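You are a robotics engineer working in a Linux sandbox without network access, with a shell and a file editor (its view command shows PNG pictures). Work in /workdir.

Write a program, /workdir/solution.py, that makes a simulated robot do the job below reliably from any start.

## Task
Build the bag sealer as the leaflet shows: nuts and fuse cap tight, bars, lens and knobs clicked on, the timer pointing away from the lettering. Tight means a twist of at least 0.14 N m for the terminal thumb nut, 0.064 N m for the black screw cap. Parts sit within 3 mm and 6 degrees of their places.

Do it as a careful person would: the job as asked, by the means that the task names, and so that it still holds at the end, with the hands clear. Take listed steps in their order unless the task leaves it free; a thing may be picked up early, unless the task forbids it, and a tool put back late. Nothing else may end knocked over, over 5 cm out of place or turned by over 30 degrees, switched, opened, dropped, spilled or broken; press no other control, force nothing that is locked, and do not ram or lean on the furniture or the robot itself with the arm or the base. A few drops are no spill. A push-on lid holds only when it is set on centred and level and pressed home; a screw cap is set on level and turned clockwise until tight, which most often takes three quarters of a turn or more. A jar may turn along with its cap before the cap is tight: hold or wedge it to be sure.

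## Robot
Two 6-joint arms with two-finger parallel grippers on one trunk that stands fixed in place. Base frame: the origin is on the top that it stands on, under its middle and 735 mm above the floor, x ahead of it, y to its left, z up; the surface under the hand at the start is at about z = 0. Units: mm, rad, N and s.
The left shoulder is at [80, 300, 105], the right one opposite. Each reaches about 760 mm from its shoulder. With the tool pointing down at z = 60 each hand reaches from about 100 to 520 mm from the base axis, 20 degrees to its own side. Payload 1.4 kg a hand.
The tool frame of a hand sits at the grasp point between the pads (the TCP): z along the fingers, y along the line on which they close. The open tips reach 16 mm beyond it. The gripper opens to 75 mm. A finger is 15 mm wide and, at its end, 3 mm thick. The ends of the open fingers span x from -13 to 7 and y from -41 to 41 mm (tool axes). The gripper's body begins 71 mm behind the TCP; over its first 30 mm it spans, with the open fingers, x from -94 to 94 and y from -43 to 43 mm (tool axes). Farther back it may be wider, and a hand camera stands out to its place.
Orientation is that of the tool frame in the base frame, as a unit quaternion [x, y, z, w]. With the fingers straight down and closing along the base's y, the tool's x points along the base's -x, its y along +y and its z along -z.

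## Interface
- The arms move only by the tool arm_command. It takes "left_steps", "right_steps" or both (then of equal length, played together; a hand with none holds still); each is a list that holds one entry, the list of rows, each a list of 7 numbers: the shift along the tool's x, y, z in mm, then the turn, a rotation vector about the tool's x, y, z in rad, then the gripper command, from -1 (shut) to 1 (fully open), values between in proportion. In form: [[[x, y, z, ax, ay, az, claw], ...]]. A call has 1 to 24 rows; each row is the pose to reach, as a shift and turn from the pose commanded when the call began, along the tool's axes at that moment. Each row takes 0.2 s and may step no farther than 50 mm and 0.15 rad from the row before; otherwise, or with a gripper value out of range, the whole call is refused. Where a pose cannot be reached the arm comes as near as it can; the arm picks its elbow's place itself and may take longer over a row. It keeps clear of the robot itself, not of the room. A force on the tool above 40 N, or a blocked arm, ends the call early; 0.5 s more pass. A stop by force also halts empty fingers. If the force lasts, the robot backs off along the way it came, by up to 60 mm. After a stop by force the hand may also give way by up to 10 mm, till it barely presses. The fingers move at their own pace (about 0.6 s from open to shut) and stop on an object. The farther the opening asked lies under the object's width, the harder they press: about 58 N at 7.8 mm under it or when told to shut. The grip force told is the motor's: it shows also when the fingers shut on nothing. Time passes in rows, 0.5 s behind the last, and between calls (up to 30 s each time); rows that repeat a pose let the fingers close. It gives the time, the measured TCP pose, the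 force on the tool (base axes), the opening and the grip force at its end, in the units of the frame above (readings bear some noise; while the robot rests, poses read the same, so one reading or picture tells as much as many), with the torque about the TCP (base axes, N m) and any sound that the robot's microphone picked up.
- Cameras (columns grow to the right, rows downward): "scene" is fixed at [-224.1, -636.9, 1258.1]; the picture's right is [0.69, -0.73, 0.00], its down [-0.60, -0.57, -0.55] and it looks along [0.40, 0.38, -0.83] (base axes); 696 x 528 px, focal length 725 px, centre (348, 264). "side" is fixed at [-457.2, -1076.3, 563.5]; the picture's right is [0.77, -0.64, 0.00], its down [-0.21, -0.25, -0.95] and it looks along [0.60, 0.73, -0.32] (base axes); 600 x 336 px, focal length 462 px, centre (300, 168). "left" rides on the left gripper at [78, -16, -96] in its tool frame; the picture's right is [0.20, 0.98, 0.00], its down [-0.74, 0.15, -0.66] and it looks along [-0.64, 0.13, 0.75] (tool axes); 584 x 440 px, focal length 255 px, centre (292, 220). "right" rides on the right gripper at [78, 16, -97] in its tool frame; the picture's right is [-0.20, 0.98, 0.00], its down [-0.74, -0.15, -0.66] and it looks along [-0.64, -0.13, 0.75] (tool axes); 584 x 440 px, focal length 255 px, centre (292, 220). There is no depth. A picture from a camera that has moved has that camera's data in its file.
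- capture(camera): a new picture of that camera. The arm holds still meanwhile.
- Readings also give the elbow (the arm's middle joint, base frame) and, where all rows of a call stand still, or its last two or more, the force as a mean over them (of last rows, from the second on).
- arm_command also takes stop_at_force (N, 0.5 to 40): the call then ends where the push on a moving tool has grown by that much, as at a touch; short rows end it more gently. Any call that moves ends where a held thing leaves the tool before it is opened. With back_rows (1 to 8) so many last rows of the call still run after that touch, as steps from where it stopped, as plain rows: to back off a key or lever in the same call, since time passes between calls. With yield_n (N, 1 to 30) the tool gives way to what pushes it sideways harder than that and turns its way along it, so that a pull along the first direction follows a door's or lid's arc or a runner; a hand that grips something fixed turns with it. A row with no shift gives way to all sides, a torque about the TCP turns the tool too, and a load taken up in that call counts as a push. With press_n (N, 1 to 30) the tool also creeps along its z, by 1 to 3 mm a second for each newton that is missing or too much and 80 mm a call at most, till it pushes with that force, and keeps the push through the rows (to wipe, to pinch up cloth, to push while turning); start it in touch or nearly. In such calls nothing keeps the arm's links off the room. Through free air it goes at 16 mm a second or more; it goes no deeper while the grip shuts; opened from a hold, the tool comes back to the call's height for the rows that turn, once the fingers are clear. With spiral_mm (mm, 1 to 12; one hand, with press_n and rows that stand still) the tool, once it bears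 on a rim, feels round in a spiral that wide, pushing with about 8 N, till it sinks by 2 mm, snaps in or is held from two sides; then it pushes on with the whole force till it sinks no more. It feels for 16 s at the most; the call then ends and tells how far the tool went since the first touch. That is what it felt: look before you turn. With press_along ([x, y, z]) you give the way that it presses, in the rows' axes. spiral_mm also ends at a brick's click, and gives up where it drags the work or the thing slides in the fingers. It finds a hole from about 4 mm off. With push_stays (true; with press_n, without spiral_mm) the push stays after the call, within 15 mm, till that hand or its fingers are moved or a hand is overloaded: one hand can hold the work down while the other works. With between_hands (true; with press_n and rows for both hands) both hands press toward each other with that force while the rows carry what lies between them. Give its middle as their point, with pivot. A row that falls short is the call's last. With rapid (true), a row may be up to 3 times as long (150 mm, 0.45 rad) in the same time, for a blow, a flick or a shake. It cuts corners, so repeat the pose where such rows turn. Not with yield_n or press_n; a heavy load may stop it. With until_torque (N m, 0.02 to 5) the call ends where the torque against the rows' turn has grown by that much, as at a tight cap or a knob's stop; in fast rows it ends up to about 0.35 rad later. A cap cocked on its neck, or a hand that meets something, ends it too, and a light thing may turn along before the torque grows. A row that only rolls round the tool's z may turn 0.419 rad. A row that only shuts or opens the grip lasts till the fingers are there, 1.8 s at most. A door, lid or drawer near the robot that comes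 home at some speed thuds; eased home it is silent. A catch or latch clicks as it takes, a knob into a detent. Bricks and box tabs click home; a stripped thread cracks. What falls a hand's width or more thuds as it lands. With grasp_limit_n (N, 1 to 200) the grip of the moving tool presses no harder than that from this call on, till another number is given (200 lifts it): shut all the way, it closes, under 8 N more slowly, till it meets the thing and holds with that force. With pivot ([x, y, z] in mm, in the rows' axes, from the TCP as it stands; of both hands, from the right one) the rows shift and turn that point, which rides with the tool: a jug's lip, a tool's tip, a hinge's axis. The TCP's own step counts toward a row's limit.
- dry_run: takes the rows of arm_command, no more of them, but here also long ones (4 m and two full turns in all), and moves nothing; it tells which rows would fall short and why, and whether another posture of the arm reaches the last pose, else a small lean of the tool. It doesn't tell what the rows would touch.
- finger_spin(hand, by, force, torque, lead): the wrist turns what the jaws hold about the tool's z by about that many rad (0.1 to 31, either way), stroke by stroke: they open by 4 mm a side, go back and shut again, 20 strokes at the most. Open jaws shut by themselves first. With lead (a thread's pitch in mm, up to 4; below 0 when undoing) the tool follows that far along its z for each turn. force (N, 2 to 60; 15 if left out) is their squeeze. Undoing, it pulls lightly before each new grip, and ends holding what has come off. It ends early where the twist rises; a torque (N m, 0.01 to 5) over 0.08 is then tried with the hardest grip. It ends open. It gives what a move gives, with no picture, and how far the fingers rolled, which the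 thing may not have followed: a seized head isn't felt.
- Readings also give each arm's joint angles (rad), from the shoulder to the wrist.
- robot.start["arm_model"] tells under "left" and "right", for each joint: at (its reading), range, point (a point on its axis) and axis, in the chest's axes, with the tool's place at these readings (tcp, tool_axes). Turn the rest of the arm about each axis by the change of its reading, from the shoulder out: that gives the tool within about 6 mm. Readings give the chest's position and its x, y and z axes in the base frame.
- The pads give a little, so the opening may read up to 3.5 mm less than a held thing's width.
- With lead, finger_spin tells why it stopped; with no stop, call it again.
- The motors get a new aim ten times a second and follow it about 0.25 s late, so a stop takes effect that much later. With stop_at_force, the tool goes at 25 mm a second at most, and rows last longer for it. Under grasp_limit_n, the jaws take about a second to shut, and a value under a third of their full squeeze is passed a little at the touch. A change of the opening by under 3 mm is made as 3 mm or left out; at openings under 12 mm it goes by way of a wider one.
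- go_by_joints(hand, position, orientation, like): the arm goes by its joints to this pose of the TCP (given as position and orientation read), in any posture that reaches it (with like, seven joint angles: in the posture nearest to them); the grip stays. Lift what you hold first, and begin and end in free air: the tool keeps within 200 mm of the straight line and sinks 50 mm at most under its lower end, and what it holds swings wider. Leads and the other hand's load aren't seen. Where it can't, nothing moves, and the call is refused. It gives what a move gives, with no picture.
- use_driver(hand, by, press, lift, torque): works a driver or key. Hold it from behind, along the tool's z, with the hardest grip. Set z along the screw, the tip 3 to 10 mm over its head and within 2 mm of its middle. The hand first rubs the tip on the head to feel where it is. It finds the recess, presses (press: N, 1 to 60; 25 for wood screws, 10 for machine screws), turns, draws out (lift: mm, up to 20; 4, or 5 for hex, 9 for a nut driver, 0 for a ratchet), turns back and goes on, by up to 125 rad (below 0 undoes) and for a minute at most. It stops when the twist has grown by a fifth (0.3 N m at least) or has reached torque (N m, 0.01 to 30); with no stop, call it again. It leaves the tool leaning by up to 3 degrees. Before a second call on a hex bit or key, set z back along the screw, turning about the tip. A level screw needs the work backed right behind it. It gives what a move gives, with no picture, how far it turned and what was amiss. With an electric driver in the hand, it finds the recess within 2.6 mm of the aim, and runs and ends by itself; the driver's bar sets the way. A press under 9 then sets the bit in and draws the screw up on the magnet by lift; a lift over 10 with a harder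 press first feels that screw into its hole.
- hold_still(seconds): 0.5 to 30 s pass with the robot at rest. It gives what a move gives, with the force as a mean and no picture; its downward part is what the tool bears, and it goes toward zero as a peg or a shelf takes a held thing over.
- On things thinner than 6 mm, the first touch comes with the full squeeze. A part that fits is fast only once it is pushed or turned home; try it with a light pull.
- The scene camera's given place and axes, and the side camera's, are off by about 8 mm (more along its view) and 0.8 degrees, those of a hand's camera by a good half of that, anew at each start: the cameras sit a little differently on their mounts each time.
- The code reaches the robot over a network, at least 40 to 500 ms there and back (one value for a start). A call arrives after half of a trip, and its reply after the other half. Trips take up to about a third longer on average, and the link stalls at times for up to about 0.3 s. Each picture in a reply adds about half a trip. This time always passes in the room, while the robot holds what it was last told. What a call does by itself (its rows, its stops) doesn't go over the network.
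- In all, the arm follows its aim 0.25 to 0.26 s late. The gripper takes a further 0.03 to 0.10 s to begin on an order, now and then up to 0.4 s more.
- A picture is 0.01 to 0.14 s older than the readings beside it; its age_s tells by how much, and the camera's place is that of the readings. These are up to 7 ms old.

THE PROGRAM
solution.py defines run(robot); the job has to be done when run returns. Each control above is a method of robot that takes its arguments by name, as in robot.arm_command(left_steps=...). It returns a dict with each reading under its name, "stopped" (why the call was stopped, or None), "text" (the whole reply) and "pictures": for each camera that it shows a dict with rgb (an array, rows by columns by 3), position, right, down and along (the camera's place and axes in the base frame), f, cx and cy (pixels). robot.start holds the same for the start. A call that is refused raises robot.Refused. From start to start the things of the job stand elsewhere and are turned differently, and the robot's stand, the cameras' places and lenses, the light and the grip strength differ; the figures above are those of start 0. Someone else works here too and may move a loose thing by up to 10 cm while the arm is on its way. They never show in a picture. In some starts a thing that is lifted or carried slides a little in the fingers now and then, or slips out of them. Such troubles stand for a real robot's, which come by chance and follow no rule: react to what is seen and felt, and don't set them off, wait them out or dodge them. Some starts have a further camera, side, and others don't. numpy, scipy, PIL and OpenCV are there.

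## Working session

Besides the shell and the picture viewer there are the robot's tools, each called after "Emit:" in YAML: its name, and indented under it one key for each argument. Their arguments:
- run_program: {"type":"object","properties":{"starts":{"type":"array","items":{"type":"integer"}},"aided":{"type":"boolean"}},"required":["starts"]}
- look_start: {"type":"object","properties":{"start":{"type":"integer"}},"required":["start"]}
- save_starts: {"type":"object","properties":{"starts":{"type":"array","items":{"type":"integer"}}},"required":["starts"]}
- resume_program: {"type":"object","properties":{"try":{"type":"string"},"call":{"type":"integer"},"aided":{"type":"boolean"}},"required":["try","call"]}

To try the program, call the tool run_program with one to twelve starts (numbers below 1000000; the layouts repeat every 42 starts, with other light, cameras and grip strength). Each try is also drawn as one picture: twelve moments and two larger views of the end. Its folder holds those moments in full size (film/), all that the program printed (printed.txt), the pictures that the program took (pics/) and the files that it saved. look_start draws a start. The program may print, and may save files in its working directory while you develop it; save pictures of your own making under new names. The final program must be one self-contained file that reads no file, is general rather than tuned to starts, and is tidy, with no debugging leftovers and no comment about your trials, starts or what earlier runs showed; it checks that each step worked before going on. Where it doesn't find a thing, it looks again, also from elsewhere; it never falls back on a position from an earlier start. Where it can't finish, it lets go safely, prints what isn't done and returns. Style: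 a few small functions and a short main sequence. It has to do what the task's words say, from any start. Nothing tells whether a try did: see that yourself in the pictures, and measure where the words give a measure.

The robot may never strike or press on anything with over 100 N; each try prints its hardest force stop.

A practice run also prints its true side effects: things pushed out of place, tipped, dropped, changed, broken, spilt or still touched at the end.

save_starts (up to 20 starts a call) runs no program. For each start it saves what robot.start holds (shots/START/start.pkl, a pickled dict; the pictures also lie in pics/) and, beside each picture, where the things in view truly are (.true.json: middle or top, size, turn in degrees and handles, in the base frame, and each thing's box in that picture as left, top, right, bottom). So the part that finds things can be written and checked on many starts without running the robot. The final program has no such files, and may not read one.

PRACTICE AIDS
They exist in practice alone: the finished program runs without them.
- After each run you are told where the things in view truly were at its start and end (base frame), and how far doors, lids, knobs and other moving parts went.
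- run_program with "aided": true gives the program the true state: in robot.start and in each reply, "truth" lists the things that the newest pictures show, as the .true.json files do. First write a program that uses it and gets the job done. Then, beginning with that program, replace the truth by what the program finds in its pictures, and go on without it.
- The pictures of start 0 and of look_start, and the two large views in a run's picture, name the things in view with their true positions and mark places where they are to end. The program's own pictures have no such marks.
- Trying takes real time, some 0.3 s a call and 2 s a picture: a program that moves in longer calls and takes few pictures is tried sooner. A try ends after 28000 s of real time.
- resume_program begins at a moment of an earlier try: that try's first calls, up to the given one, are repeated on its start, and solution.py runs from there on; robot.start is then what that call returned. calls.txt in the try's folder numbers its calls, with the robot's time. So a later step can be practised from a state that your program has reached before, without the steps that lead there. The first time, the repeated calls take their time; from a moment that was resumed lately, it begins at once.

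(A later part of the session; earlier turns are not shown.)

```bash
cd /workdir; cat src/g_plan.py
```

```text
# ---------------------------------------------------------------- the parts, how each may be held, and where it goes

class Thing:
    def __init__(self, name, shape, T=None, outline=None):
        self.name, self.shape, self.T, self.outline = name, shape, T, outline or shape


@dataclass
class Grip:
    """A point of a part between the pads, the hand's pose on the part, and the part's width there."""
    contact: np.ndarray
    tool: np.ndarray
    width: float
    cost: float
    final: bool


# the tilts at which a part may lie, where these are not 0, 90 and 180 degrees
RESTS = {"insulator": (0, 90), "strip": (0,), "cover": (0, 106, 180), "bar": (0, 98), "spring": (0, 90), "fuse": (0, 90),
         "pin": (90, 180), "knob": (0, 120, 180)}
# how far over its seat a part is surely guided, so that it may drop or be pushed the rest of the way
GUIDED = {"cover": 5, "spring": 10, "fuse": 11, "cap": 13, "pin": 10}
RIMS = {"cap": 9.5, "lens": 6.4, "timer": 7}
# how far beyond the TCP the pads may take hold, and the cost of each
INSETS = {7: 0, 11: 0.3, 13: 1.5}
TILTS = np.arange(-180, 180, 7.5)
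TO_CAMERA = unit(np.array([78, 0, -105]))


class Part(Thing):
    """
    seat: its place on its base. depth: how far above that it first meets the base. stop: how far above it the
    sliding ends. turns: its symmetry about z. holds: (x, z, width) of the places to grip it by; those with a
    turn of the hand added serve only to lay it down anew. push: the most force that it takes to get it home.
    twist: the torque that makes it tight. thread: the least number of turns that this takes.
    """

    def __init__(self, name, base, seat, depth, stop, turns, holds, squeeze, push=0, twist=0.0, thread=0):
        super().__init__(name, SHAPES[name], outline=Shape(SHAPES[name].solids[:1]) if name == "pin" else None)
        self.base, self.seat, self.depth, self.stop = base, seat, depth, stop
        self.squeeze, self.push, self.clicks, self.twist, self.thread = squeeze, push, push > 20, twist, thread
        self.points = self.shape.sample(5)
        self.middle = (self.shape.points.min(0) + self.shape.points.max(0)) / 2
        self.tip, self.loose = self.shape.points[:, 2].min(), stop * bool(twist)
        self.round = np.ptp(self.shape.points[:, 0]) < 90
        self.symmetries = turn(Z, np.arange(turns) * 360 / turns)
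        self.rests = RESTS.get(name, (0, 90, 180))
        self.perches = {"lever": (13, 0), "strip": (9, 0)}.get(name, (0,))
        self.guided, self.sure = GUIDED.get(name, stop + 2.6), 0.33 if name == "fuse" else 0.45
        self.steady = self.handled = self.suspect = self.done = False
        self.rolls, self.tries = name in ("insulator", "cover", "lever"), 0
        self.hinged, self.sharp = name == "lever", 0.25 if name == "spring" else 1.0
        self.care = (0.3 if self.hinged else 1, 1)
        self.grips, self.dislike, self.missed = [], np.zeros((2, 1)), []
        spins = [0] if turns > 1 else range(0, 360, 15 if self.round else 180)
        for (x, z, width, *spare), spin, (inset, extra) in itertools.product(holds, spins, INSETS.items()):
            tools = at(x, 0, z) @ turn(Z, spin) @ (*spare, np.eye(4))[0] @ turn(Y, TILTS + 180) @ at(1, 0, -inset)
            blind = (abs(tools[:, 2, :3] @ TO_CAMERA) < 0.45) * (name in RIMS)
            costs = 0.06 * abs(x - holds[0][0]) + (1.25 if spare else 0.1 * abs(z - holds[0][1])) + extra + 8 * blind
            costs[(abs(TILTS) > 90) & (name == "cover") & (not spare)] = np.inf
            self.grips += [Grip(np.array([x, 0, z]), tool, width, cost, not spare) for tool, cost in zip(tools, costs)]

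    @property
    def goal(self):
        return self.base.T @ self.seat

    def shun(self, arm, tried):
        """Makes an arm and a grip that have been tried, and the grips like it, less welcome."""
        self.dislike[int(arm.side == "right")] += 0.5
        for grip in self.grips:
            grip.cost += 2.5 * (angle(grip.tool[:3, 2], tried.tool[:3, 2]) < 10)

    def forget(self):
        """Gives up the pose, and makes its spot less believable."""
        self.missed.append(place(self.T, self.middle))
        self.T = None

    def ends(self, z):
        """The points at this height that have to be in place: one for a round part, else two."""
        return np.array([(0, 0, z)] if self.round else [(k * (30 if self.hinged else 60), 0, z) for k in SIDES])


def parts(body):
    """The parts in the leaflet's order."""
    along = lambda z, width, *xs: [(x, z, width) for x in xs]
    lever = Part("lever", body, HINGE @ turn(Y, -9.5), 25, 16, 1, [*along(3.5, 25.4, 60, 40, 85), (70, 2.3, 16.4, ACROSS)], 58)
    return [Part("insulator", body, SEAL, 6.4, 0, 2, [*along(10.5, 14, 0, -22, 22), (0, 8, 15.7, ACROSS)], 45),
            Part("strip", body, SEAL @ at(0, 0, 15.7), 16.5, 8, 2, [*along(0.8, 6, 0, -25, 25), (82, 2.2, 15.4)], 15),
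            *(Part("nut", body, SEAL @ at(82 * k, 0, 19.3), 12.9, 6, 24, [(0, 10, 20.7)], 50, twist=0.14, thread=6) for k in SIDES),
            Part("cover", body, SEAL, 16.8, 0, 2, [*along(13.5, 19, 0, -20, 20), (0, 10, 19.3, ACROSS), (0, 2, 30.4, np.eye(4))], 15),
            *(Part("bar", body, SEAL @ at(0, 18.8 * k, 1.4), 9.8, 5, 2, [(0, 25, 9.4), (0, 23, 25.4, turn(Z, 90))], 58, 38) for k in (1, -1)),
            Part("spring", body, SPRING_PEG, 17.7, 0, 24, [(0, 31, 17), (0, 36, 17)], 15),
            Part("fuse", body, HOLDER, 19.2, 4, 24, [(0, 27, 6)], 15),
            Part("timer", body, DIAL @ at(0, 0, 1.8), 10.8, 5, 1, [(0, 11, 28)], 58, 38),
            Part("lens", body, LAMP, 8.8, 3.5, 24, [(0, 9, 15.5)], 40, 38),
            Part("cap", body, HOLDER @ at(0, 0, 5.2), 27, 6, 24, [(0, 20, 23), (0, 15, 29.7, ACROSS)], 35, twist=0.064, thread=2),
            lever,
            Part("pin", body, HINGE @ at(0, -19.6) @ ACROSS, 45.3, 0, 24, [(0, 11, 17.4), (0, -12, 5.4, np.eye(4))], 58, 10),
            Part("knob", lever, at(262, 0, 10.5), 12, 6, 24, [(0, 26, 39)], 58, 38)]


# ---------------------------------------------------------------- free room

BULK = Shape([*(box((-94, 94), (y, y + 21.5), (-101, -71), BLACK) for y in (-43, 0, 21.5)), box((-94, 100), (-55, 55), (-130, -101), BLACK),
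              lathe([(30, -225), (62, -190), (62, -145)], BLACK, at(-44), 8)]).sample(14)
# the wrist's motor, which does not roll with the hand
MOTOR = Shape([lathe([(31, 60), (31, 90)], BLACK, at(-44, 0, -166) @ turn(Y, -90), 12)]).sample(14)
# balls that stand for the left hand and its camera where it comes near an arm: x, y, z and radius
HAND = np.array([(77, -17, -115, 16), (-45, 0, -118, 64), *((x, k * y, z, radius) for k in SIDES
                                                           for x, y, z, radius in ((-2, 13, 6, 11), (-1, 30, -52, 7), (-72, 26, -55, 16)))])


@functools.cache
def finger_points(gap):
    return fingers(gap).sample(3.5)


class Ground:
    """The heights of the things on the table, in cells of 1 mm."""
    corner, size = np.array([-150, -750]), np.array([950, 1550])

    def __init__(self, things):
        self.grown = {0: np.zeros(self.size, np.float32)}
        for thing in things:
            for solid in thing.shape.solids:
                ends = place(thing.T, solid.points)[:, :2] - self.corner
                (x0, y0), (x1, y1) = np.clip([ends.min(0) - 1, ends.max(0) + 2], 0, self.size).astype(int)
                a, b, c, d = np.float32(solid.planes @ inv(thing.T) @ at(*self.corner)).T[..., None, None]
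                x, y = np.ogrid[x0:x1, y0:y1]
                level = -(a * np.float32(x) + b * np.float32(y) + d) / np.where(abs(c) < 1e-4, 1e-4, c)
                upper = c.ravel() > -1e-4
                top, cells = level[upper].min(0), self.grown[0][x0:x1, y0:y1]
                np.maximum(cells, np.where(top >= level[~upper].max(0), top, 0), out=cells)

    def heights(self, points, margin):
        """The height of all that lies within the margin of each point."""
        if margin not in self.grown:
            self.grown[margin] = cv2.dilate(self.grown[0], np.ones((2 * margin + 1,) * 2, np.uint8))
        cells = np.clip(points[..., :2] - self.corner + 0.5, 0, self.size - 1).astype(int)
        return self.grown[margin][cells[..., 0], cells[..., 1]]

    def gap(self, points, margin):
        return (points[..., 2] - self.heights(points, margin)).min(-1)

    def drop(self, part, T):
        """The pose moved straight down or up till the part just touches what is under it."""
        return at(0, 0, -self.gap(place(T, part.points), 0)) @ T

    def clearance(self, tools, gap, margin):
        """By how much the fingers keep the margin at each of the poses."""
        return self.gap(place(tools, finger_points(round(gap))), margin) - margin

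    def headroom(self, arm, q, margin):
        """By how much the rest of the hand and the wrist keep the margin in each of the postures."""
        bulk = place(arm.forward(q), BULK), place(arm.forward(q * [1, 1, 1, 1, 1, 0]), MOTOR)
        return self.gap(np.concatenate(bulk, -2), margin) - margin

    def leeway(self, arm, q, margin):
        """The least of the two, and of the same for what the hand holds."""
        tools = arm.forward(q)
        room = np.minimum(self.clearance(tools, arm.gap, margin), self.headroom(arm, q, max(margin, 7)))
        return np.minimum(room, self.gap(place(tools @ arm.hold, arm.load.points), margin) - margin) if arm.load else room

    def opening(self, tool, width):
        """The widest useful opening of the fingers round something this wide."""
        return next((width + extra for extra in (16, 12, 9) if self.clearance(tool, width + extra, 2) > -1), width + 6)


# ---------------------------------------------------------------- choosing grips and ways

PARKED, ASIDE = (25, 300, 175, 9, 0), (65, 260, 175, 7, 0)


def posture(arm, outward, radius, height, pitch, roll):
    """Joint angles for a hand that is swung outward from straight ahead, mirrored for the right arm."""
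    T = at(*arm.chain.points[0, :2]) @ turn(Z, outward * arm.sign) @ at(radius, 0, height) @ turn(Y, -pitch) @ turn(Z, roll * arm.sign) @ DOWN
    return arm.chain.solve(T)[0][0]


def crowding(arm, q, other=None):
    """A cost that rises steeply as the hand comes near the foot or the upper arm of its own arm, or of the other where that stands aside."""
    balls = place(arm.chain.forward(q), HAND[:, :3] * [1, arm.sign, 1])
    joints = other.chain.links(posture(other, *ASIDE)[None]) if other else arm.chain.links(q)
    foot, shoulder, elbow = joints[2].swapaxes(0, 1)[:3, :, None]
    to_foot = norm(np.maximum(abs(balls - foot * [1, 1, 0]) - [46, 97, 51], 0), axis=2)
    to_limb = [norm(balls - point, axis=2) - (41 if k else 50) for k, point in enumerate(np.linspace(shoulder, elbow, 12))]
    return np.exp((18 - (np.min([to_foot, *to_limb], 0) - HAND[:, 3]).min(1)) / 5)


def effort(arm, tools, ground, width, push=0):
    """How awkward each pose is for a hand that opens round something this wide, and pushes down; endless where it cannot."""
    lean = np.degrees(np.arccos(np.clip(-tools[..., 2, 2], -1, 1)))
    cost = (lean / 30) ** 2 + (tools[..., 2, 1] / 0.25) ** 2
    good = lean < 62
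    for refused in arm.refused:
        good &= norm((tools - refused) * [1, 1, 1, 0.015], axis=(-2, -1)) > 0.15
    if good.any():
        q, room = arm.solve(tools[good], 1)
        if push:
            strain = -push * (tools[good][:, 2:3, :3] @ arm.chain.jacobian(q)[:, :3])[:, 0] / STIFFNESS
            room = np.minimum(room, arm.chain.solve(arm.chain.forward(q + strain))[1] + 0.06)
            cost[good] += (norm(strain[:, 3:], axis=1) / 0.2) ** 4
        cost[good] += (0.25 / np.maximum(room, 0.01)) ** 2
        good[good] = room > 0.09
    if good.any():
        q = q[room > 0.09]
        cost[good] += crowding(arm, q) + crowding(arm, q, arm.other) + np.exp(np.minimum(2 - ground.headroom(arm, q, 7) / 2, 9))
        good &= cost < 60
    if good.any():
        tight = np.minimum(ground.clearance(tools[good], width, 1), ground.clearance(tools[good], width + 6, 1))
        cost[good] += 1.5 * (ground.clearance(tools[good], width + 12, 3) < -1) + 0.7 * (tight < 1.5) + (tight < 0) * (8 - 4 * tight)
        good[good] = tight > -3
    return np.where(good, cost, np.inf)


def options(arms, part, ground, *places):
    """For each arm and grip: which of the part's symmetric poses suits best at all of the places (pose, push), and its cost."""
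    tools = part.symmetries @ np.array([grip.tool for grip in part.grips])[:, None]
    widths, cost = np.array([grip.width for grip in part.grips]), np.zeros((2, *tools.shape[:2]))
    for (k, arm), (T, push), width in itertools.product(enumerate(arms), places, set(widths)):
        cost[k, widths == width] += effort(arm, T @ tools[widths == width], ground, width, push) / len(places)
    return places[0][0] @ part.symmetries[cost.argmin(2)], cost.min(2) + [grip.cost for grip in part.grips] + part.dislike


def resting_places(cell, part, ground, tilts):
    """Poses in which a part may be laid down for a new grip, on free and level spots all over the table."""
    yaws = lambda tilt: range(0, 360, 30) if tilt or len(part.symmetries) == 1 else range(0, 180, 180 if part.round else 30)
    ways = [turn(Z, yaw) @ turn(X, tilt) @ pose(-part.middle) for tilt in tilts for yaw in yaws(tilt)]
    corners = [place(thing.T, thing.shape.points)[:, :2] for thing in (cell.body, *cell.trays)]
    table = ConvexHull(np.vstack([*corners, [(40, -330), (40, 330)]])).equations
    shifts = np.array(sorted(itertools.product(range(-48, 49, 12), range(-72, 73, 24), [0]), key=norm))
    for way, x, y in itertools.product(ways, (190, 290, 390), (-330, -160, 0, 160, 330)):
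        spots, points = shifts + [x, y, 0], place(way, part.points)
        under, level = spots[:, None] + points * [1.3, 1.3, 0], cell.level(spots)
        free = (cell.level(under) == level[:, None]).all(1) & (ground.heights(under, 10).max(1) < level + 2)
        free &= (under[:, ::4, :2] @ table[:, :2].T + table[:, 2] < 5).all((1, 2))
        free &= ((level < DECK) | (way[2, 2] > 0.9)) & (norm(abs(spots) - cell.arms[0].chain.points[0], axis=1) > 175)
        for k in np.flatnonzero(free)[:1]:
            yield at(*spots[k, :2], level[k] - points[:, 2].min()) @ way


def rolling_move(cell, part, ground):
    """A move that lays a long part down so aslant that it falls a quarter turn nearer to upright."""
    starts, taking = options(cell.arms, part, ground, (part.T, 0))
    moves = []
    for T, roll in itertools.product(resting_places(cell, part, ground, [90 * (part.T[2, 2] < -0.7)]), (-30, 30)):
        ends, putting = options(cell.arms, part, ground, (at(0, 0, 9) @ T @ pose(part.middle) @ turn(X, roll) @ pose(-part.middle), 0))
        k, g = np.unravel_index((taking + putting).argmin(), taking.shape)
        moves.append(((taking + putting)[k, g], cell.arms[k], part.grips[g], starts[k, g], ends[k, g], False))
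    cost, *best = min(moves, key=lambda move: move[0], default=[np.inf])
    log('plan',part.name,best and best[0].side,'roll %.1f'%cost,len(moves))
    if np.isinf(cost):
        raise Trouble(f"no hand can turn the {part.name} upright")
    return best


def plan(cell, part):
    """The first move on the cheapest way to the seat: arm, grip, the part's pose as taken and as put, and whether that is the seat."""
    ground = cell.ground(part)
    if part.rolls and part.T[2, 2] < 0.7:
        return rolling_move(cell, part, ground)
    starts, taking = options(cell.arms, part, ground, (part.T, 0))
    home = (part.goal, 28) if part.clicks else (part.goal @ at(0, 0, part.stop), 0)
    ends, seating = options(cell.arms, part, ground, home, (part.goal @ at(0, 0, part.depth + 3), 0))
    onward = seating = seating + np.where([grip.final for grip in part.grips], 0, np.inf)
    tilts = [0] if part.rolls else [tilt for tilt in part.rests if tilt < 100 and (part.name, tilt) != ("fuse", 0)]
    direct = (taking + seating).min() <= taking.min() + 6
    spots = [] if direct else [options(cell.arms, part, ground, (T, 0)) for T in resting_places(cell, part, ground, tilts)]
    if spots:
        poses, costs = map(np.array, zip(*spots))
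        slants = np.arange(-5, 6) if part.name == "bar" else np.arange(-3, 4)
        putting = np.array([np.roll(costs.reshape(len(spots), 2, -1, len(TILTS)), -k, 3).reshape(costs.shape) + 3.4 * abs(k / slants[-1]) ** 3 for k in slants])
        for _ in range(3):
            via = putting + 4 + (costs + onward).min((1, 2))[:, None, None]
            onward = np.minimum(seating, via.min((0, 1)))
    k, g = np.unravel_index((taking + onward).argmin(), taking.shape)
    log('plan',part.name,cell.arms[k].side,'take %.1f on %.1f direct %.1f'%(taking[k,g],onward[k,g],(taking+seating).min()),'spots',len(spots),'contact',part.grips[g].contact,'tilt',TILTS[g%len(TILTS)],'inset %.0f'%(inv(part.grips[g].tool)@np.r_[part.grips[g].contact,1])[2])
    if not np.isfinite(taking + onward)[k, g]:
        raise Trouble(f"no hand can get the {part.name} to its place")
    arm, grip = cell.arms[k], part.grips[g]
    if seating[k, g] <= onward[k, g]:
        return arm, grip, starts[k, g], part.goal @ inv(home[0]) @ ends[k, g], True
    choices = []
    for slant, spot in np.transpose(np.unravel_index(via[:, :, k, g].argsort(None)[:12], via.shape[:2])):
        other = g - g % len(TILTS) + (g + slants[slant]) % len(TILTS)
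        T = poses[spot, k, other] @ part.grips[other].tool @ inv(grip.tool)
        T = pose((poses[spot, k, other] - landed(cell, part, T))[:3, 3] * [1, 1, 0]) @ T
        choices.append((via[slant, spot, k, g] + effort(arm, T @ grip.tool[None], ground, grip.width)[0], T))
    return arm, grip, starts[k, g], min(choices, key=lambda choice: choice[0])[1], False


def checked_plan(cell, part):
    """The best move whose poses the robot says that it can reach."""
    for _ in range(80):
        arm, grip, start, end, final = chosen = plan(cell, part)
        for T in (start, end, end @ at(0, 0, part.depth + 3))[:2 + final]:
            cell.make_way(arm, T @ grip.tool)
            if not arm.reaches(cell.route(arm, arm.raised(T @ grip.tool, 40)), T @ grip.tool, grip.width + 12):
                break
        else:
            return chosen
    raise Trouble(f"no hand can reach the {part.name}")


def best_stroke(cell, part):
    """The arm, and the longest clockwise run of its hand's poses round a part that is to be screwed down."""
    ground, runs = cell.ground(part), []
    for arm, grip in itertools.product(cell.arms, part.grips[:2 * len(TILTS)]):
        tools = part.goal @ at(0, 0, 3) @ turn(Z, -np.arange(0, 720, 7.5)) @ grip.tool
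        cost = np.tile(effort(arm, tools[:48], ground, grip.width + 6), 2)
        for good, run in itertools.groupby(range(96), key=lambda k: cost[k] < 6):
            run = list(run)[:24]
            if good:
                runs.append((len(run) - 3 * (cost[run].mean() + 5 * grip.cost), arm, grip, tools[run]))
    if not runs or len(max(runs, key=lambda run: run[0])[3]) < 4:
        raise Trouble(f"no hand can turn the {part.name}")
    return max(runs, key=lambda run: run[0])[1:]
```

```bash
cd /workdir; cat src/d_models.py; cat src/x_log.py src/x_truth.py; cat mk.sh ov.sh pk.sh
```

```text
# ---------------------------------------------------------------- the gripper and the things of the job

def fingers(gap, grow=0.0):
    """Two wedges, from sections: z, back x, offset of the pad, thickness."""
    sections = [(15.8 + grow, -4.5, 0, 2.6), (10.5, -9.7, 0, 3.9), (-8.5, -25.4, 0.65, 5.9), (-53, -68, 4.9, 20.1), (-61.5, -76, 5.15, 20.2)]
    shape = Shape([Solid([(x, side * (gap / 2 + y), z) for z, back, pad, thick in sections[k:k + 2]
                          for x, y in ((6 + grow, pad - grow), (6 + grow, pad + thick + grow),
                                       (back - grow, 0.77 * pad - grow), (back - grow, pad + 0.7 * thick + grow))], BLACK)
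                   for side in (-1, 1) for k in range(4)])
    z = shape.points[shape.ends, 2]
    shape.crease &= (abs(z[:, 0] - z[:, 1]) > 1) | (z.max(1) < -61)
    return shape


DECK = 62.0
SEAL, HINGE = at(68, 12, DECK), at(-150, 12, DECK + 30)
SPRING_PEG, HOLDER, LAMP, DIAL = at(-48, 12, DECK), at(-40, -37, DECK), at(12, -40, DECK), at(-98, -33, DECK)
SOCKET = at(-65, -80)


def body_shape():
    """The sealer's body: x runs from the hinge to the seal, and the lettering faces -y."""
    solids = [box((-175, 175), (-54.85, 54.85), (3.1, DECK), TEAL, 4.1),
              lathe([(4.7, 0), (4.7, 14.2), (3.6, 17.7)], STEEL, SPRING_PEG),
              rod(10.9, 0, 5.2, BLACK, HOLDER), rod(7, 5.2, 19.2, BLACK, HOLDER),
              lathe([(4.4, 0), (4.4, 6), (3, 8.8)], CREAM, LAMP),
              rod(6, 0, 1.8, STEEL, DIAL), lathe([(2.85, 1.8), (2.85, 10.2), (2, 12.6)], STEEL, DIAL, 12)]
    for k in range(8):
        half = 1.0 if k else 1.6
        solids.append(box((16.1, 20.8), (-half, half), (0, 0.3), WHITE, frame=DIAL @ turn(Z, 90 - k * 270 / 7)))
    cheek = [(13.7 * np.cos(a), 13.7 * np.sin(a)) for a in np.linspace(0, np.pi, 11)] + [(-13.7, -30), (13.7, -30)]
    saddle = [(0, -30), (0, -17.1), (9.8, -7.1), (16.9, -7.1), (16.9, -30)]
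    for half in (np.eye(4), turn(Z, 180)):
        seal, hinge = SEAL @ half, HINGE @ half
        solids += [box((-50, 50), (16.1, 26.5), (0, 1.4), STEEL, frame=seal),
                   box((65.55, 68.45), (-10.3, 10.3), (0, 6.4), STEEL, frame=seal),
                   rod(6.9, 0, 15.7, BRASS, seal @ at(82)), rod(2.3, 15.7, 32.2, BRASS, seal @ at(82)),
                   Solid(place(hinge, [(x, y, z) for x, z in cheek for y in (13.75, 19.55)]), TEAL),
                   Solid(place(hinge, [(x, y, z) for x, z in saddle for y in (-13.6, 13.6)]), TEAL)]
        for side in (-1, 1):
            solids += [box((55.8, 65.55), (7.75 * side, 10.3 * side), (0, 6.4), STEEL, frame=seal),
                       lathe([(2.05, 1.4), (2.05, 9.3), (1.2, 11.2)], STEEL, seal @ at(36 * side, 18.8), 12)]
    return Shape(solids)


def tray_outline(colour):
    """Only the outline of a tray, since its rim shows several lines close together."""
    shape = Shape([box((-105, 105), (-120, 120), (0, 10.3), colour, 1.2)])
    shape.crease[:] = False
    return shape


def tray_shape(colour):
    solids = [box((-104, 104), (-119, 119), (1, 6), colour)]
    for k in (-1, 1):
        solids += [box((-105, 105), (116 * k, 120 * k), (0, 10.3), colour), box((101 * k, 105 * k), (-120, 120), (0, 10.3), colour)]
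    if colour == BLUE:
        solids += [box((x - 3, x + 3), (17, 47), (6, 15), BLUE) for x in (-50, 50)]
        solids += [rod(radius, 6, top, BLUE, at(x, -75)) for x, radius, top in ((-60, 1.7, 11), (0, 1.7, 11), (60, 4, 18))]
    else:
        solids += [box((50, 70), (y - 2, y + 2), (6, 15), GREY) for y in (-9, 16)] + [rod(8, 6, 14, GREY, SOCKET)]
    return Shape(solids)


def hole(radius, z, colour, frame=np.eye(4)):
    """The mouth of a hole, as a flat spot on a face."""
    return lathe([(radius, z - 0.15), (radius, z + 0.15)], colour, frame, 14)


LEAFLET = Shape([box((0, 1.5), (-212, 212), (1, 300), WHITE, frame=turn(Y, 27.5))])
REST = Shape([box((15, 215), (-25, 25), (-26, -7), TAN)])
SIDES, ACROSS = (-1, 1), turn(X, 90)
SHAPES = {name: Shape(solids) for name, solids in {
    "insulator": [box((-64.9, 64.9), (-6.9, 6.9), (0.2, 15.9), WHITE)],
    "strip": [box((-75, 75), (-3.05, 3.05), (0.5, 1.1), STEEL), *(rod(7.7, 0.2, 3.6, COPPER, at(82 * k)) for k in SIDES),
              *(hole(3.65, 3.6, STEEL, at(82 * k)) for k in SIDES)],
    "nut": [rod(6, 0, 4.5, BRASS), rod(10.35, 4.5, 14, BRASS), hole(3.5, 14, BRASS)],
    "cover": [box((-54.1, 54.1), (-9.55, 9.55), (0.7, 19.6), TAN),
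              *(box((-54.1, 54.1), (9.55 * k, 15.2 * k), (0.3, 0.9), TAN) for k in SIDES)],
    "bar": [box((-50, 50), (-7.8, 7.8), (0, 8), STEEL), box((-12.7, 12.7), (-4.7, 4.7), (6.5, 30), BLACK, 1.5),
            *(hole(3, z, STEEL, at(36 * k)) for k in SIDES for z in (0, 8))],
    "spring": [rod(8.4, 0.5, 40.5, STEEL)],
    "fuse": [rod(2.9, 0, 6, STEEL), rod(2.85, 6, 26, CREAM), rod(2.9, 26, 32, STEEL)],
    "timer": [lathe([(13.85, 0), (13.85, 16.4), (12.45, 18)], CREAM), hole(4, 0, CREAM)],
    "lens": [lathe([(7.75, 0), (7.75, 10), (7.3, 12.5), (5.4, 15), (2, 16.4)], ORANGE), hole(5, 0, ORANGE)],
    "cap": [lathe([(11.55, 0.1), (11.55, 26.2), (10.75, 29.8)], BLACK)],
    "lever": [box((5, 289.8), (-12.7, 12.7), (-5.9, 10.5), TEAL, 1.2), rod(12.1, -12.6, 12.6, TEAL, ACROSS),
              box((-39, -9), (-12.65, 12.65), (-2.2, 16.5), STEEL, 1.2),
              lathe([(4.8, 10.5), (4.8, 19.6), (4, 22.5)], STEEL, at(262), 12)],
    "pin": [rod(8.7, 0, 17.9, RED), lathe([(2.7, 0), (2.7, -43.5), (1.4, -45.9)], STEEL, sides=12)],
    "knob": [rod(9, 0, 17, BLACK), lathe([(14, 17), (19.45, 21.3), (19.45, 29.8), (17.05, 34)], BLACK)]}.items()}
import pickle,time,re,traceback
LOG=open('log.txt','w')
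np.set_printoptions(suppress=True,linewidth=200,precision=1)
def log(*a): print(*a,file=LOG,flush=True)
DEG=np.r_[1,1,1,57.3,57.3,57.3]
SNAPS=[0]
def snap(view,items,name):
    SNAPS[0]+=1
    pickle.dump(dict(rgb=cv2.imencode('.jpg',np.clip(view.rgb,0,255).astype(np.uint8)[...,::-1],[1,95])[1],T=view.T,items=[([k for k,s in SHAPES.items() if s is sh] or ['body'])[0:1]+[T] for sh,T in items],gap=view.arm.gap,mount=view.arm.mount),open('s%03d_%s.pkl'%(SNAPS[0],name),'wb'))
def sound(arm):
    return ' | '.join(l for l in arm.reply['text'].split('\n') if l and not re.match(r'(t:|stops so far|left_|right_|chest|(left|right) joints allow)',l))
def heard(arm):
    if sound(arm) and arm.reply['t']>0: log('      >>',sound(arm)[:200],[k for k in arm.reply if not re.match(r'(t$|left|right|chest|stopped|text|pictures|truth)',k)])
def state(arm,seat,tag):
    D=inv(seat)@arm.held
    log(tag,D[:3,3],'tilt %.1f'%angle(D[:3,2],Z),'' if len(arm.load.symmetries)>2 else 'yaw %.1f'%np.degrees(np.arctan2(D[1,0],D[0,0])),'F',np.array(arm.reply[arm.side+'_wrist_force'])@seat[:3,:3],'gap',arm.gap)
def truth_log(cell,arm,part): pass
CREEP=open('creep.txt','w')
def crept(arm,start,change):
    print(arm.side,arm.load.name if arm.load else '-',*('%.4f'%v for v in np.r_[start,change,arm.chain.solve(arm.read)[0][0]-start-change,arm.lead(start+change,np.ones(6))]),file=CREEP,flush=True)
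def dev_cap(cell):
    if max(a.reply['t'] for a in cell.arms)>4200 or max(p.tries for p in cell.parts)>9: raise Trouble('DEV CAP')
NAMES={'insulator':'white insulator bar','strip':'heating strip','nut':'terminal thumb nut','cover':'brown non-stick cover','bar':'clamp bar','spring':'return spring','fuse':'fuse','timer':'white timer knob','lens':'orange lamp lens','cap':'black screw cap','lever':'sealer arm','pin':'red hinge pin','knob':'black push knob'}
def guess(part,t,sign=1):
    C=at(*t['centre'])@turn(Z,t['yaw'])
    R=turn(X,90) if part.name=='pin' else turn(X,sign*t['tilt'])
    return C@R@pose(-part.middle)
TRUTH={}
def watch(robot):
    cap=robot.capture
    def take(T):
        for t in T: TRUTH[(t['name'],round(t['centre'][0]/8),round(t['centre'][1]/8))]=t
    robot.truth=[]; take(robot.start.get('truth',[]))
    def capture(**k):
        r=cap(**k); take(r.get('truth',[])); robot.truth=r.get('truth',[]); return r
    robot.capture=capture
def from_truth(cell):
    get=lambda n:[t for t in TRUTH.values() if t['name']==n]; flat=lambda t:at(*t['centre'][:2])@turn(Z,t['yaw'])
    find_furniture(cell); seen={}; SH=cell.body.T@inv(flat(get('sealer body')[0])); SH=at(*(cell.body.T-flat(get('sealer body')[0]))[:3,3])
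    for p in cell.parts:
        k=seen[p.name]=seen.get(p.name,-1)+1; t=get(NAMES[p.name])[k]; best=None
        G=[guess(p,t)]
        if t['tilt']>2 or p.name=='pin':
            C=at(*t['centre']); G=[C@turn(Z,y)@turn(X,90 if p.name=='pin' else t['tilt'])@pose(-p.middle) for y in (np.arange(0,360,30) if p.round else t['yaw']+np.array([0,180]))]
        for T in G:
            T=SH@T
            V=sorted([v for v in cell.views if v.pixels(T[:3,3])[1] and v.cast(cell.scenery(),place(T,p.middle[None]))[0][0]>-1],key=lambda v:norm(v.T[:3,3]-T[:3,3]))[:5]
            F=fit(p.shape,T,doubt(3,12 if len(G)>2 else 1,pose(p.middle)),V,cell.scenery(),slack=(.5,.15),count=200)
            if best is None or F.support>best.support: best=F
        p.T=best.T; p.steady=t['tilt']<2; p.T=laid_flat(cell,p,p.T) if p.steady and p.name!='fuse' else p.T
        if p.name=='lever': cell.rest.T=p.T
        if p.name=='cap': settle_down(cell,p,facing(cell.views,p.T@pose(p.middle),cell.scenery(p),6))
        log(p.name,'%.2f'%best.support,place(p.T,p.middle),t['centre'],'tilt %.0f'%angle(p.T[:3,2],Z),t['tilt'])
def true_of(robot,part,B):
    L=[t for t in robot.truth if t['name']==NAMES[part.name]]; b=[t for t in robot.truth if t['name']=='sealer body']
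    B0=B
    if b: B=at(*b[0]['centre'][:2])@turn(Z,b[0]['yaw'])
    want=place(B@inv(B0)@part.goal,part.middle)
    if not L: return None
    t=min(L,key=lambda t:norm(t['centre']-want)); return (t['centre']-want)@B[:3,:3],t['tilt'],(t['yaw']-np.degrees(np.arctan2(B[1,0],B[0,0]))+180)%360-180
def truth_log(cell,arm,part):
    arm.robot.capture(camera=arm.side); LAST[0]=r=true_of(arm.robot,part,cell.body.T); log('  TRUE',part.name,r)
LAST=[None]
def dev_report(cell):
    T=list(TRUTH.values()); TRUTH.clear()
    pickle.dump(dict(views=[(cv2.imencode('.jpg',np.clip(v.rgb*.8,0,255).astype(np.uint8)[...,::-1],[1,96,cv2.IMWRITE_JPEG_SAMPLING_FACTOR,cv2.IMWRITE_JPEG_SAMPLING_FACTOR_444])[1],v.T,v.arm.mount,v.arm.side) for v in cell.views],
        body=cell.body.T,trays=[t.T for t in cell.trays],leaflet=cell.obstacles[-1].T,rest=cell.rest.T,parts=[(p.done,p.T) for p in cell.parts],truth=T,
        arms=[(a.flaws,a.mount) for a in cell.arms]),open('survey%d.pkl'%cell.surveys,'wb'))
    for p in cell.parts:
        L=[t for t in T if t['name']==NAMES[p.name]]
        if p.done or not L: continue
        if p.T is None: log('RES',p.name,'NOT FOUND',[t['centre'] for t in L]); continue
        m=place(p.T,p.middle); t=min(L,key=lambda t:norm(t['centre']-m)); log('RES',p.name,m,m-t['centre'],'tilt %.0f/%d'%(angle(p.T[:3,2],Z),t['tilt']),p.steady)
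#!/bin/bash
cd /workdir/src; f=""; for n in a_geom b_kin c_see d_models e_cal f_arm g_plan h_cell i_find j_move k_main x_log x_truth "$@"; do [ -f $n.py ] && f="$f $n.py"; done; cat $f > ../solution.py; python3 -m py_compile ../solution.py
#!/bin/bash
# overview of a run: time per part and troubles
r=$1; shift
for d in $(ls -d runs/${r}_start* | sort -V); do s=${d##*start}; if [ $# -gt 0 ] && ! [[ " $* " == *" $s "* ]]; then continue; fi
echo "#$s: $(grep -E '^==|TROUBLE|^end|NOT FOUND|SLID|^  lined|^plan' $d/log.txt | awk '/^==/{printf " |%s@%d",$2,$4; next} /^end/{printf " |END@%d cpu%d",$3,$5; next} /TROUBLE/{$1=""; gsub(/ the /," "); printf " !%s!",substr($0,1,44); next} /NOT FOUND/{printf " ?%s",$2; next} /SLID/{printf "~"; next} /lined/{printf "."; next} /^plan/{printf " %s",substr($3,1,1)}')"; done
#!/bin/bash
# pk.sh run start part : pecks of a part
awk -v p="$3" '/^==/{on=($2==p)} on && /^plan|lined|looked|TRUE|TROUBLE|SLID|bedded/' runs/$1_start$2/log.txt | sed -E 's/array|np.float64//g; s/ +/ /g; s/\[ /[/g; s/-0\. /0 /g; s/\. / /g; s/ F \[.*//; s/ TRUE [a-z]+/ T/; s/[()]//g; s/ take.*contact//' | awk '/lined|^plan|TROUBLE/{printf "\n"} {printf "%s |",$0} END{print ""}' | cut -c1-${4:-200}
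```

```bash
cd /workdir; cat src/i_find.py; cat tmp/o1.txt
```

```text
# ---------------------------------------------------------------- finding things

# the order of the search, and the height at which each part shows best from above; 0: by its glitter, not its colour
SEEK_AT = {"lever": 30, "insulator": 13, "strip": 13, "cover": 13, "bar": 13, "knob": 30, "pin": 13, "timer": 13,
           "cap": 13, "nut": 13, "lens": 13, "spring": 0, "fuse": 7}
CELL = 2
GRID = np.dstack(np.mgrid[40:680:CELL, -600:640:CELL]).astype(np.float32)
FLOOR = np.dstack([GRID, 0 * GRID[..., 0]])


def grown(mask, cells):
    return cv2.dilate(mask.astype(np.uint8), np.ones((2 * cells + 1,) * 2, np.uint8)) > 0


def mosaic(views, heights, things):
    """The table from above: the mean colour in which the views show each cell at its height."""
    points = FLOOR + np.multiply.outer(heights, Z)
    total, weights = np.zeros(points.shape, np.float32), np.zeros(points.shape[:2], np.float32)
    for view in views:
        uv, shown = view.pixels(points)
        hidden = np.zeros(shown[2::4, 2::4].shape, bool)
        hidden[shown[2::4, 2::4]] = view.cast(things, points[2::4, 2::4][shown[2::4, 2::4]])[0] < 0
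        distance = norm(points - view.T[:3, 3], axis=2)
        weight = (shown & (distance < 520) & ~grown(hidden, 1).repeat(4, 0).repeat(4, 1)) * (300 / distance) ** 3
        total += weight[..., None] * view.colours(uv)
        weights += weight
    return np.where(weights[..., None] > 0, total / (weights[..., None] + 1e-9), TABLE).astype(np.float32)


def stencil(shape, T):
    """The colours of a shape from above, round the origin; -1 beside it."""
    reach = (abs(place(T, shape.points)[:, :2]).max(0) / CELL).astype(int) + 5
    cells = np.dstack([*np.mgrid[-reach[0]:reach[0] + 1, -reach[1]:reach[1] + 1] * CELL, np.zeros(2 * reach + 1)])
    solid = shape.cast(place(inv(T), 1e4 * Z), place(inv(T), cells.reshape(-1, 3)))[1]
    return np.where(solid >= 0, shape.colours[solid], -1).reshape(cells.shape[:2])


def matches(shape, turns, evidence, count):
    """The places at which the evidence of each colour best fits the shape from above, each with the turns that suit it."""
    scores = []
    for T in turns:
        colours = stencil(shape, T)
        ring = grown(colours >= 0, 4) & ~grown(colours >= 0, 1)
        masks = [(colour, colours == colour) for colour in set(colours.flat) - {-1} if (colours == colour).sum() > 8]
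        scores.append(np.mean([cv2.filter2D(evidence(colour), -1, mask / mask.sum() - 1.5 * ring / ring.sum()) for colour, mask in masks], 0))
    scores = np.array(scores)
    best = scores.max(0)
    for _ in range(count):
        i, j = np.unravel_index(best.argmax(), best.shape)
        near = scores[:, max(i - 1, 0):i + 2, max(j - 1, 0):j + 2].max((1, 2))
        yield best[i, j], [at(*GRID[i, j]) @ turns[k] for k in np.argsort(-near) if near[k] >= 0.8 * near.max() or k == 0]
        best[norm(GRID - GRID[i, j], axis=2) < 20] = -1


def find_block(cell, thing, colour, length, width, height):
    """Puts a large thing where a rectangle of its colour shows, facing as it did."""
    evidence = likeness(mosaic(cell.views, height, [] if thing is cell.body else [(cell.body.shape, cell.body.T)]), colour)
    block = Shape([box((-length / 2, length / 2), (-width / 2, width / 2), (0, 1), colour)])
    score, (T, *_) = next(matches(block, turn(Z, np.arange(-180, 0, 3)), lambda _: evidence, 1))
    log(thing.name,'%.2f'%score,T[:2,3],'%.0f'%np.degrees(np.arctan2(T[1,0],T[0,0])))
    if score < 0.15:
        raise Trouble(f"the {thing.name} is not to be seen")
    thing.T = T if thing.T is None or T[:3, 0] @ thing.T[:3, 0] > 0 else T @ turn(Z, 180)


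def find_furniture(cell):
    """Finds the body, the trays and the leaflet, and calibrates the arms on them."""
    body, bare = cell.body, not cell.parts[0].done
    find_block(cell, body, TEAL, 350, 110, DECK)
    if bare:
        turn_right_way(cell, body, doubt(12, 3))
    cell.calibrate([body], (25, 6))
    for tray, colour in zip(cell.trays, (BLUE, GREY)):
        find_block(cell, tray, colour, 210, 240, 8)
    cell.calibrate([body, *cell.trays], (12, 4))
    if bare:
        for tray in cell.trays:
            turn_right_way(cell, tray, doubt(0.5, 0.1))
    scenery = cell.scenery(*cell.parts)
    evidence = likeness(mosaic(cell.views, 2, scenery), WHITE) * (GRID[..., 0] > cell.trays[1].T[0, 3] + 60)
    foot = Shape([box((0, 40), (-212, 212), (0, 1), WHITE)])
    T = next(matches(foot, turn(Z, np.arange(-20, 21, 4)), lambda _: evidence, 1))[1][0]
    found = fit(LEAFLET, T, doubt((12, 15, 0.01), (0.01, 0.5, 3)), facing(cell.views, T, scenery, 14), scenery, (0.5, 0.2), 200)
    log('leaflet %.2f'%found.support,T[:2,3],found.T[:2,3])
    cell.obstacles[1:] = [Thing("leaflet", LEAFLET, found.T)]


def turn_right_way(cell, thing, cov):
    views = facing(cell.views, at(0, 0, 110) @ thing.T, [], 6)
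    fits = [fit(thing.shape, thing.T @ turn(Z, half), cov, views, slack=(0.5, 0.2) if cov[0, 0] < 1 else (5, 2), count=1500) for half in (0, 180)]
    log('  way',thing.name,['%.3f'%f.support for f in fits])
    if fits[1].support > fits[0].support:
        thing.T = thing.T @ turn(Z, 180)


def facing(views, T, things, count):
    """The nearest views that show a place."""
    point = T[:3, 3] + 6 * Z
    views = [view for view in views if view.pixels(point)[1] and view.cast(things, point[None])[0][0] > -8]
    return sorted(views, key=lambda view: norm(view.T[:3, 3] - point))[:count]


def sparkle(view):
    """A view that shows how much fine detail there is at each pixel."""
    blue, view = np.log(view.rgb[..., 2:].repeat(3, 2) + 15), copy.copy(view)
    view.rgb = cv2.GaussianBlur(abs(blue - cv2.GaussianBlur(blue, (0, 0), 2)), (0, 0), 2)
    return view


def still_there(cell, part, views):
    """Whether the views show a part about where it was last seen."""
    views = [] if part.T is None else facing(views, part.T @ pose(part.middle), cell.scenery(part), 6)
    found = views and fit(part.shape, part.T, doubt(2, 3, pose(part.middle)), views, cell.scenery(part), (0.4, 0.15), 300)
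    if found: log('    still',part.name,'%.2f'%found.support)
    part.T = found.T if found and found.support > part.sure else None
    return part.T is not None


def clues(cell, views):
    """A function that maps how well a colour shows at a height over the furniture; at height 0, how much glitter there is."""
    level, leaflet = cell.level(FLOOR), cell.obstacles[-1]
    beyond, aside = np.moveaxis(place(inv(leaflet.T), FLOOR), 2, 0)[:2]
    out = (beyond > -12) & (abs(aside) < 235) | (GRID[..., 0] < 114) & (abs(abs(GRID[..., 1]) - 300) < 108)
    backdrops = {WOOD: level != 6, TEAL: level > 6, **{colour: Ground([tray]).heights(GRID, 12) > 0 for colour, tray in zip((BLUE, GREY), cell.trays)}}

    @functools.cache
    def layer(height):
        screens = [(thing.shape, thing.T) for thing in (cell.body, cell.lever, leaflet) if thing.T is not None]
        return mosaic(views if height else [sparkle(view) for view in views], np.maximum(level - 6, 0) + (height or 20), screens)

    @functools.cache
    def evidence(height, colour):
        if not height:
            return ~out * np.minimum(layer(0)[..., 0] / 0.15, 1) * (layer(0)[..., 0] < 1)
        plain = [where * likeness(layer(height), tone) for tone, where in backdrops.items()]
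        plain[-1] *= layer(height)[..., 0] > 85
        return ~out * (1 - np.max(plain, 0)) * (0.15 + 0.85 * likeness(layer(height), colour))

    return evidence


def guesses(cell, part, evidence):
    """Two rounds of rough poses for a part, a few for each spot: at its seat or on free ground, and among the other things."""
    ground, level, height = cell.ground(), cell.level(FLOOR), SEEK_AT[part.name]
    free = Ground([cell.body]).heights(GRID, 4) <= np.maximum(level + 1, DECK - 5)
    free = free & (cell.ground(cell.body, *cell.trays).heights(GRID, 4) == 0)
    if height < 10:
        free = free * np.where(ground.heights(GRID, 12) > level + 2, 0.35, 1)
    twins = Ground([thing for thing in cell.things() if thing.name == part.name]).heights(GRID, 4) > 0
    least = np.ones((1, 1) if part.name in ("strip", "fuse", "spring") else (3, 3))
    patches = functools.cache(lambda colour: cv2.morphologyEx(np.float32(evidence(height, colour)), cv2.MORPH_OPEN, least))
    spots = lambda mask: matches(part.outline, lying(part), lambda colour: np.float32(patches(colour) * mask), 9)
    perch = 0 if part.handled else part.perches[0]
    laid = lambda T: at(0, 0, perch - cell.hover(part, T)) @ T
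    seated = [[part.goal @ at(0, 0, z) for z in (0, part.stop, part.depth)]] if part.handled and part.base.T is not None else []
    yield itertools.chain(seated, ([laid(T) for T in poses[:26]] for _, poses in spots(free)))
    yield ([U for T in poses[:13] for U in (laid(T), ground.drop(part, T))] for _, poses in spots(~twins))


def buried(part, T, ground):
    """The share of a part that a pose away from its seat puts inside other things."""
    points = place(T, part.points)
    seated = part.handled and part.base.T is not None and norm((T - part.goal)[:3, 3]) < part.depth + 3
    return 0.0 if seated else (points[:, 2] < ground.heights(points, 0) - 4).mean()


def search(cell, part, views, evidence):
    """Gives a part the best pose that the first fruitful round of guesses leads to."""
    best, ground = -np.inf, cell.ground()
    for rounds in guesses(cell, part, evidence):
        for poses in rounds:
            found = best_pose(cell, part, poses, views)
            found.support -= buried(part, found.T, ground)
            merit = found.support - 0.1 * sum(norm(spot - place(found.T, part.middle)) < 15 for spot in part.missed)
            log('   ',part.name,'%.2f'%merit,len(poses),'%.2f'%found.support,'bur %.2f'%buried(part,found.T,ground),place(found.T,part.middle),'%.0f'%angle(found.T[:3,2],Z))
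            if found.support > part.sure and merit > best:
                best, part.T = merit, found.T
            if best > part.sure + 0.15:
                return
        if best > part.sure:
            return


def seek(cell, wanted, views):
    """Finds these parts in the views. Those that don't show are left without a pose."""
    evidence = clues(cell, views)
    order = lambda part: (part is not cell.lever, not part.tries, list(SEEK_AT).index(part.name))
    for part in sorted([part for part in wanted if not still_there(cell, part, views)], key=order):
        search(cell, part, views, evidence)
        if part is cell.lever and cell.rest.T is None:
            cell.rest.T = part.T
    for part in wanted:
        if part.T is not None:
            settle_down(cell, part, facing(views, part.T @ pose(part.middle), cell.scenery(part), 6) or views[:1])


def lying(part):
    """The ways in which a part may lie, about the spot that shows best."""
    tilts = {"nut": (0, 35, 90, 180), "lever": (0, 90, -90, 180), "fuse": (90,)}.get(part.name, part.rests)
    if (part.rolls or part.name == "pin") and not part.handled:
        tilts = tilts[:1]
    spot, step = {"pin": (9 * Z, 15), "bar": (21 * Z, 6)}.get(part.name, (part.middle, 30 if part.round else 6))
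    yaws = lambda tilt: range(0, 360 if tilt % 180 or part.name == "lever" else 1 if part.round else 180, step)
    return [turn(Z, yaw) @ turn(X, tilt) @ pose(-spot) for tilt in tilts for yaw in yaws(tilt)]


def best_pose(cell, part, poses, views):
    """Of some rough poses, the one that the pictures bear out best."""
    scenery, middle = cell.scenery(part), pose(part.middle)
    views = facing(views, poses[0] @ middle, scenery, 6)
    if not views:
        return Fit(None, 0.0, T=poses[0])
    cov = doubt((2.5, 2.5, 2) if part.round else (8, 2.5, 2.5), (10, 10, 0.01) if part.round else (4, 1.5, 4), middle)

    def judged(T, cov, views, count):
        found = fit(part.shape, T, cov, views, scenery, (0.4, 0.15), count)
        found.support -= 0.03 * (max(-5 - cell.hover(part, found.T), 0) + (abs(angle(found.T[:3, 2], Z) - part.rests[0]) > 20))
        return found

    fits = sorted((judged(T, cov, views[:4], 80 if part.round else 200) for T in poses), key=lambda found: -found.support)
    return max((judged(found.T, cov / 2, views, 300) for found in fits[:3]), key=lambda found: found.support)


def settle_down(cell, part, views):
    """Tells which way a part points, and lays it exactly on what is under it unless it leans."""
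    turn_round(part, views)
    T, centre = laid_flat(cell, part, part.T), place(part.T, part.middle)
    free, flat = (fit(part.shape, U, doubt(*size, inv(U) @ pose(centre)), views, cell.scenery(part), (1.0, 0.3), 300)
                  for U, size in ((part.T, (1, 1)), (T, ((2, 2, 0.01), (0.01, 0.01, 1)))))
    lean, shift = angle(T[2, :3], part.T[2, :3]), norm(place(T, part.middle) - centre)
    part.steady = shift < 6 and lean < 22 and flat.support > free.support - (0.2 if lean < 3 else 0.07 if part.name != "pin" else 0.02)
    log('      down',part.name,part.steady,'%.1f %.1f  %.2f %.2f'%(angle(T[2, :3], part.T[2, :3]),norm(T[:3, 3] - part.T[:3, 3]),free.support,flat.support))
    part.T = pointed(part, flat.T if part.steady else free.T, views)


def laid_flat(cell, part, T):
    """The nearest pose in which a part rests on what is under it."""
    side, centre = unit(T[2, :3] * [part.round, 1, 0] + 1e-6 * Y), place(T, part.middle)
    up = T[:3, :3] @ max((np.sin(tilt) * side + np.cos(tilt) * Z for tilt in rad(part.rests)), key=lambda up: up @ T[2, :3])
    T = pose(centre, unit(np.cross(up, Z)) * rad(angle(up, Z))) @ pose(-centre) @ T
    return at(0, 0, min(np.subtract(part.perches, cell.hover(part, T)), key=abs)) @ T


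def landed(cell, part, T):
    """Where a part comes to rest that is let go aslant: it tips over its lowest edge."""
    flat, heights = laid_flat(cell, part, T), place(T, part.points)[:, 2]
    edge = part.points[heights < heights.min() + 0.5].mean(0)
    return laid_flat(cell, part, pose(place(T, edge) - place(flat, edge)) @ flat)


def shade(views, T, points, normal):
    """The mean log brightness of some points of a face, over the views that it faces."""
    points, normal = place(T, points), T[:3, :3] @ normal
    weights = np.array([max(0, unit(view.T[:3, 3] - points[0]) @ normal - 0.25) / norm(view.T[:3, 3] - points[0]) ** 2 for view in views])
    return weights @ [np.log(view.colours(view.pixels(points)[0][None])[..., 0].mean() + 5) for view in views] / (weights.sum() + 1e-7)


def pointed(part, T, views, span=180):
    """The pose turned so that the timer's pointer lies along the dark line on its top. Other parts have none."""
    if part.name != "timer":
        return T
    turns, scores = T @ turn(Z, np.arange(-span, span)), np.zeros(2 * span)
    points = place(turns, [(x, y, 18) for x in np.arange(-4, 4.1, 0.25) for y in np.arange(3, 11.1)])
    for view in views:
        light = np.log(view.colours(view.pixels(points)[0])[..., 0] + 5).reshape(-1, 33, 9)
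        line = np.clip(np.minimum(light[:, :-16], light[:, 16:]) - light[:, 8:-8], 0, None) ** 0.5
        scores += line.mean(2).max(1) * max(0, unit(view.T[:3, 3] - T[:3, 3]) @ T[:3, 2] - 0.2)
    return turns[sum(np.roll(scores, k) for k in range(-3, 4)).argmax()]


def turn_round(part, views):
    """Turns the pose of a part with a bore end over end if the dark middle shows at the other end. True if it does so."""
    if part.name not in RIMS:
        return False
    ring = RIMS[part.name] * turn(Z, np.arange(0, 360, 30))[:, :3, 0]
    poses = part.T, part.T @ pose(2 * part.middle) @ turn(X, 180)
    rims, middles = (np.array([shade(views, T, size * ring, -Z) for T in poses]) for size in (1, 0.35))
    dark = (rims - middles - 0.15) * (rims > 0)
    log('      bore',part.name,dark*100)
    part.T = poses[int(dark[1] > dark[0] + 0.05)]
    return part.T is poses[1]
```

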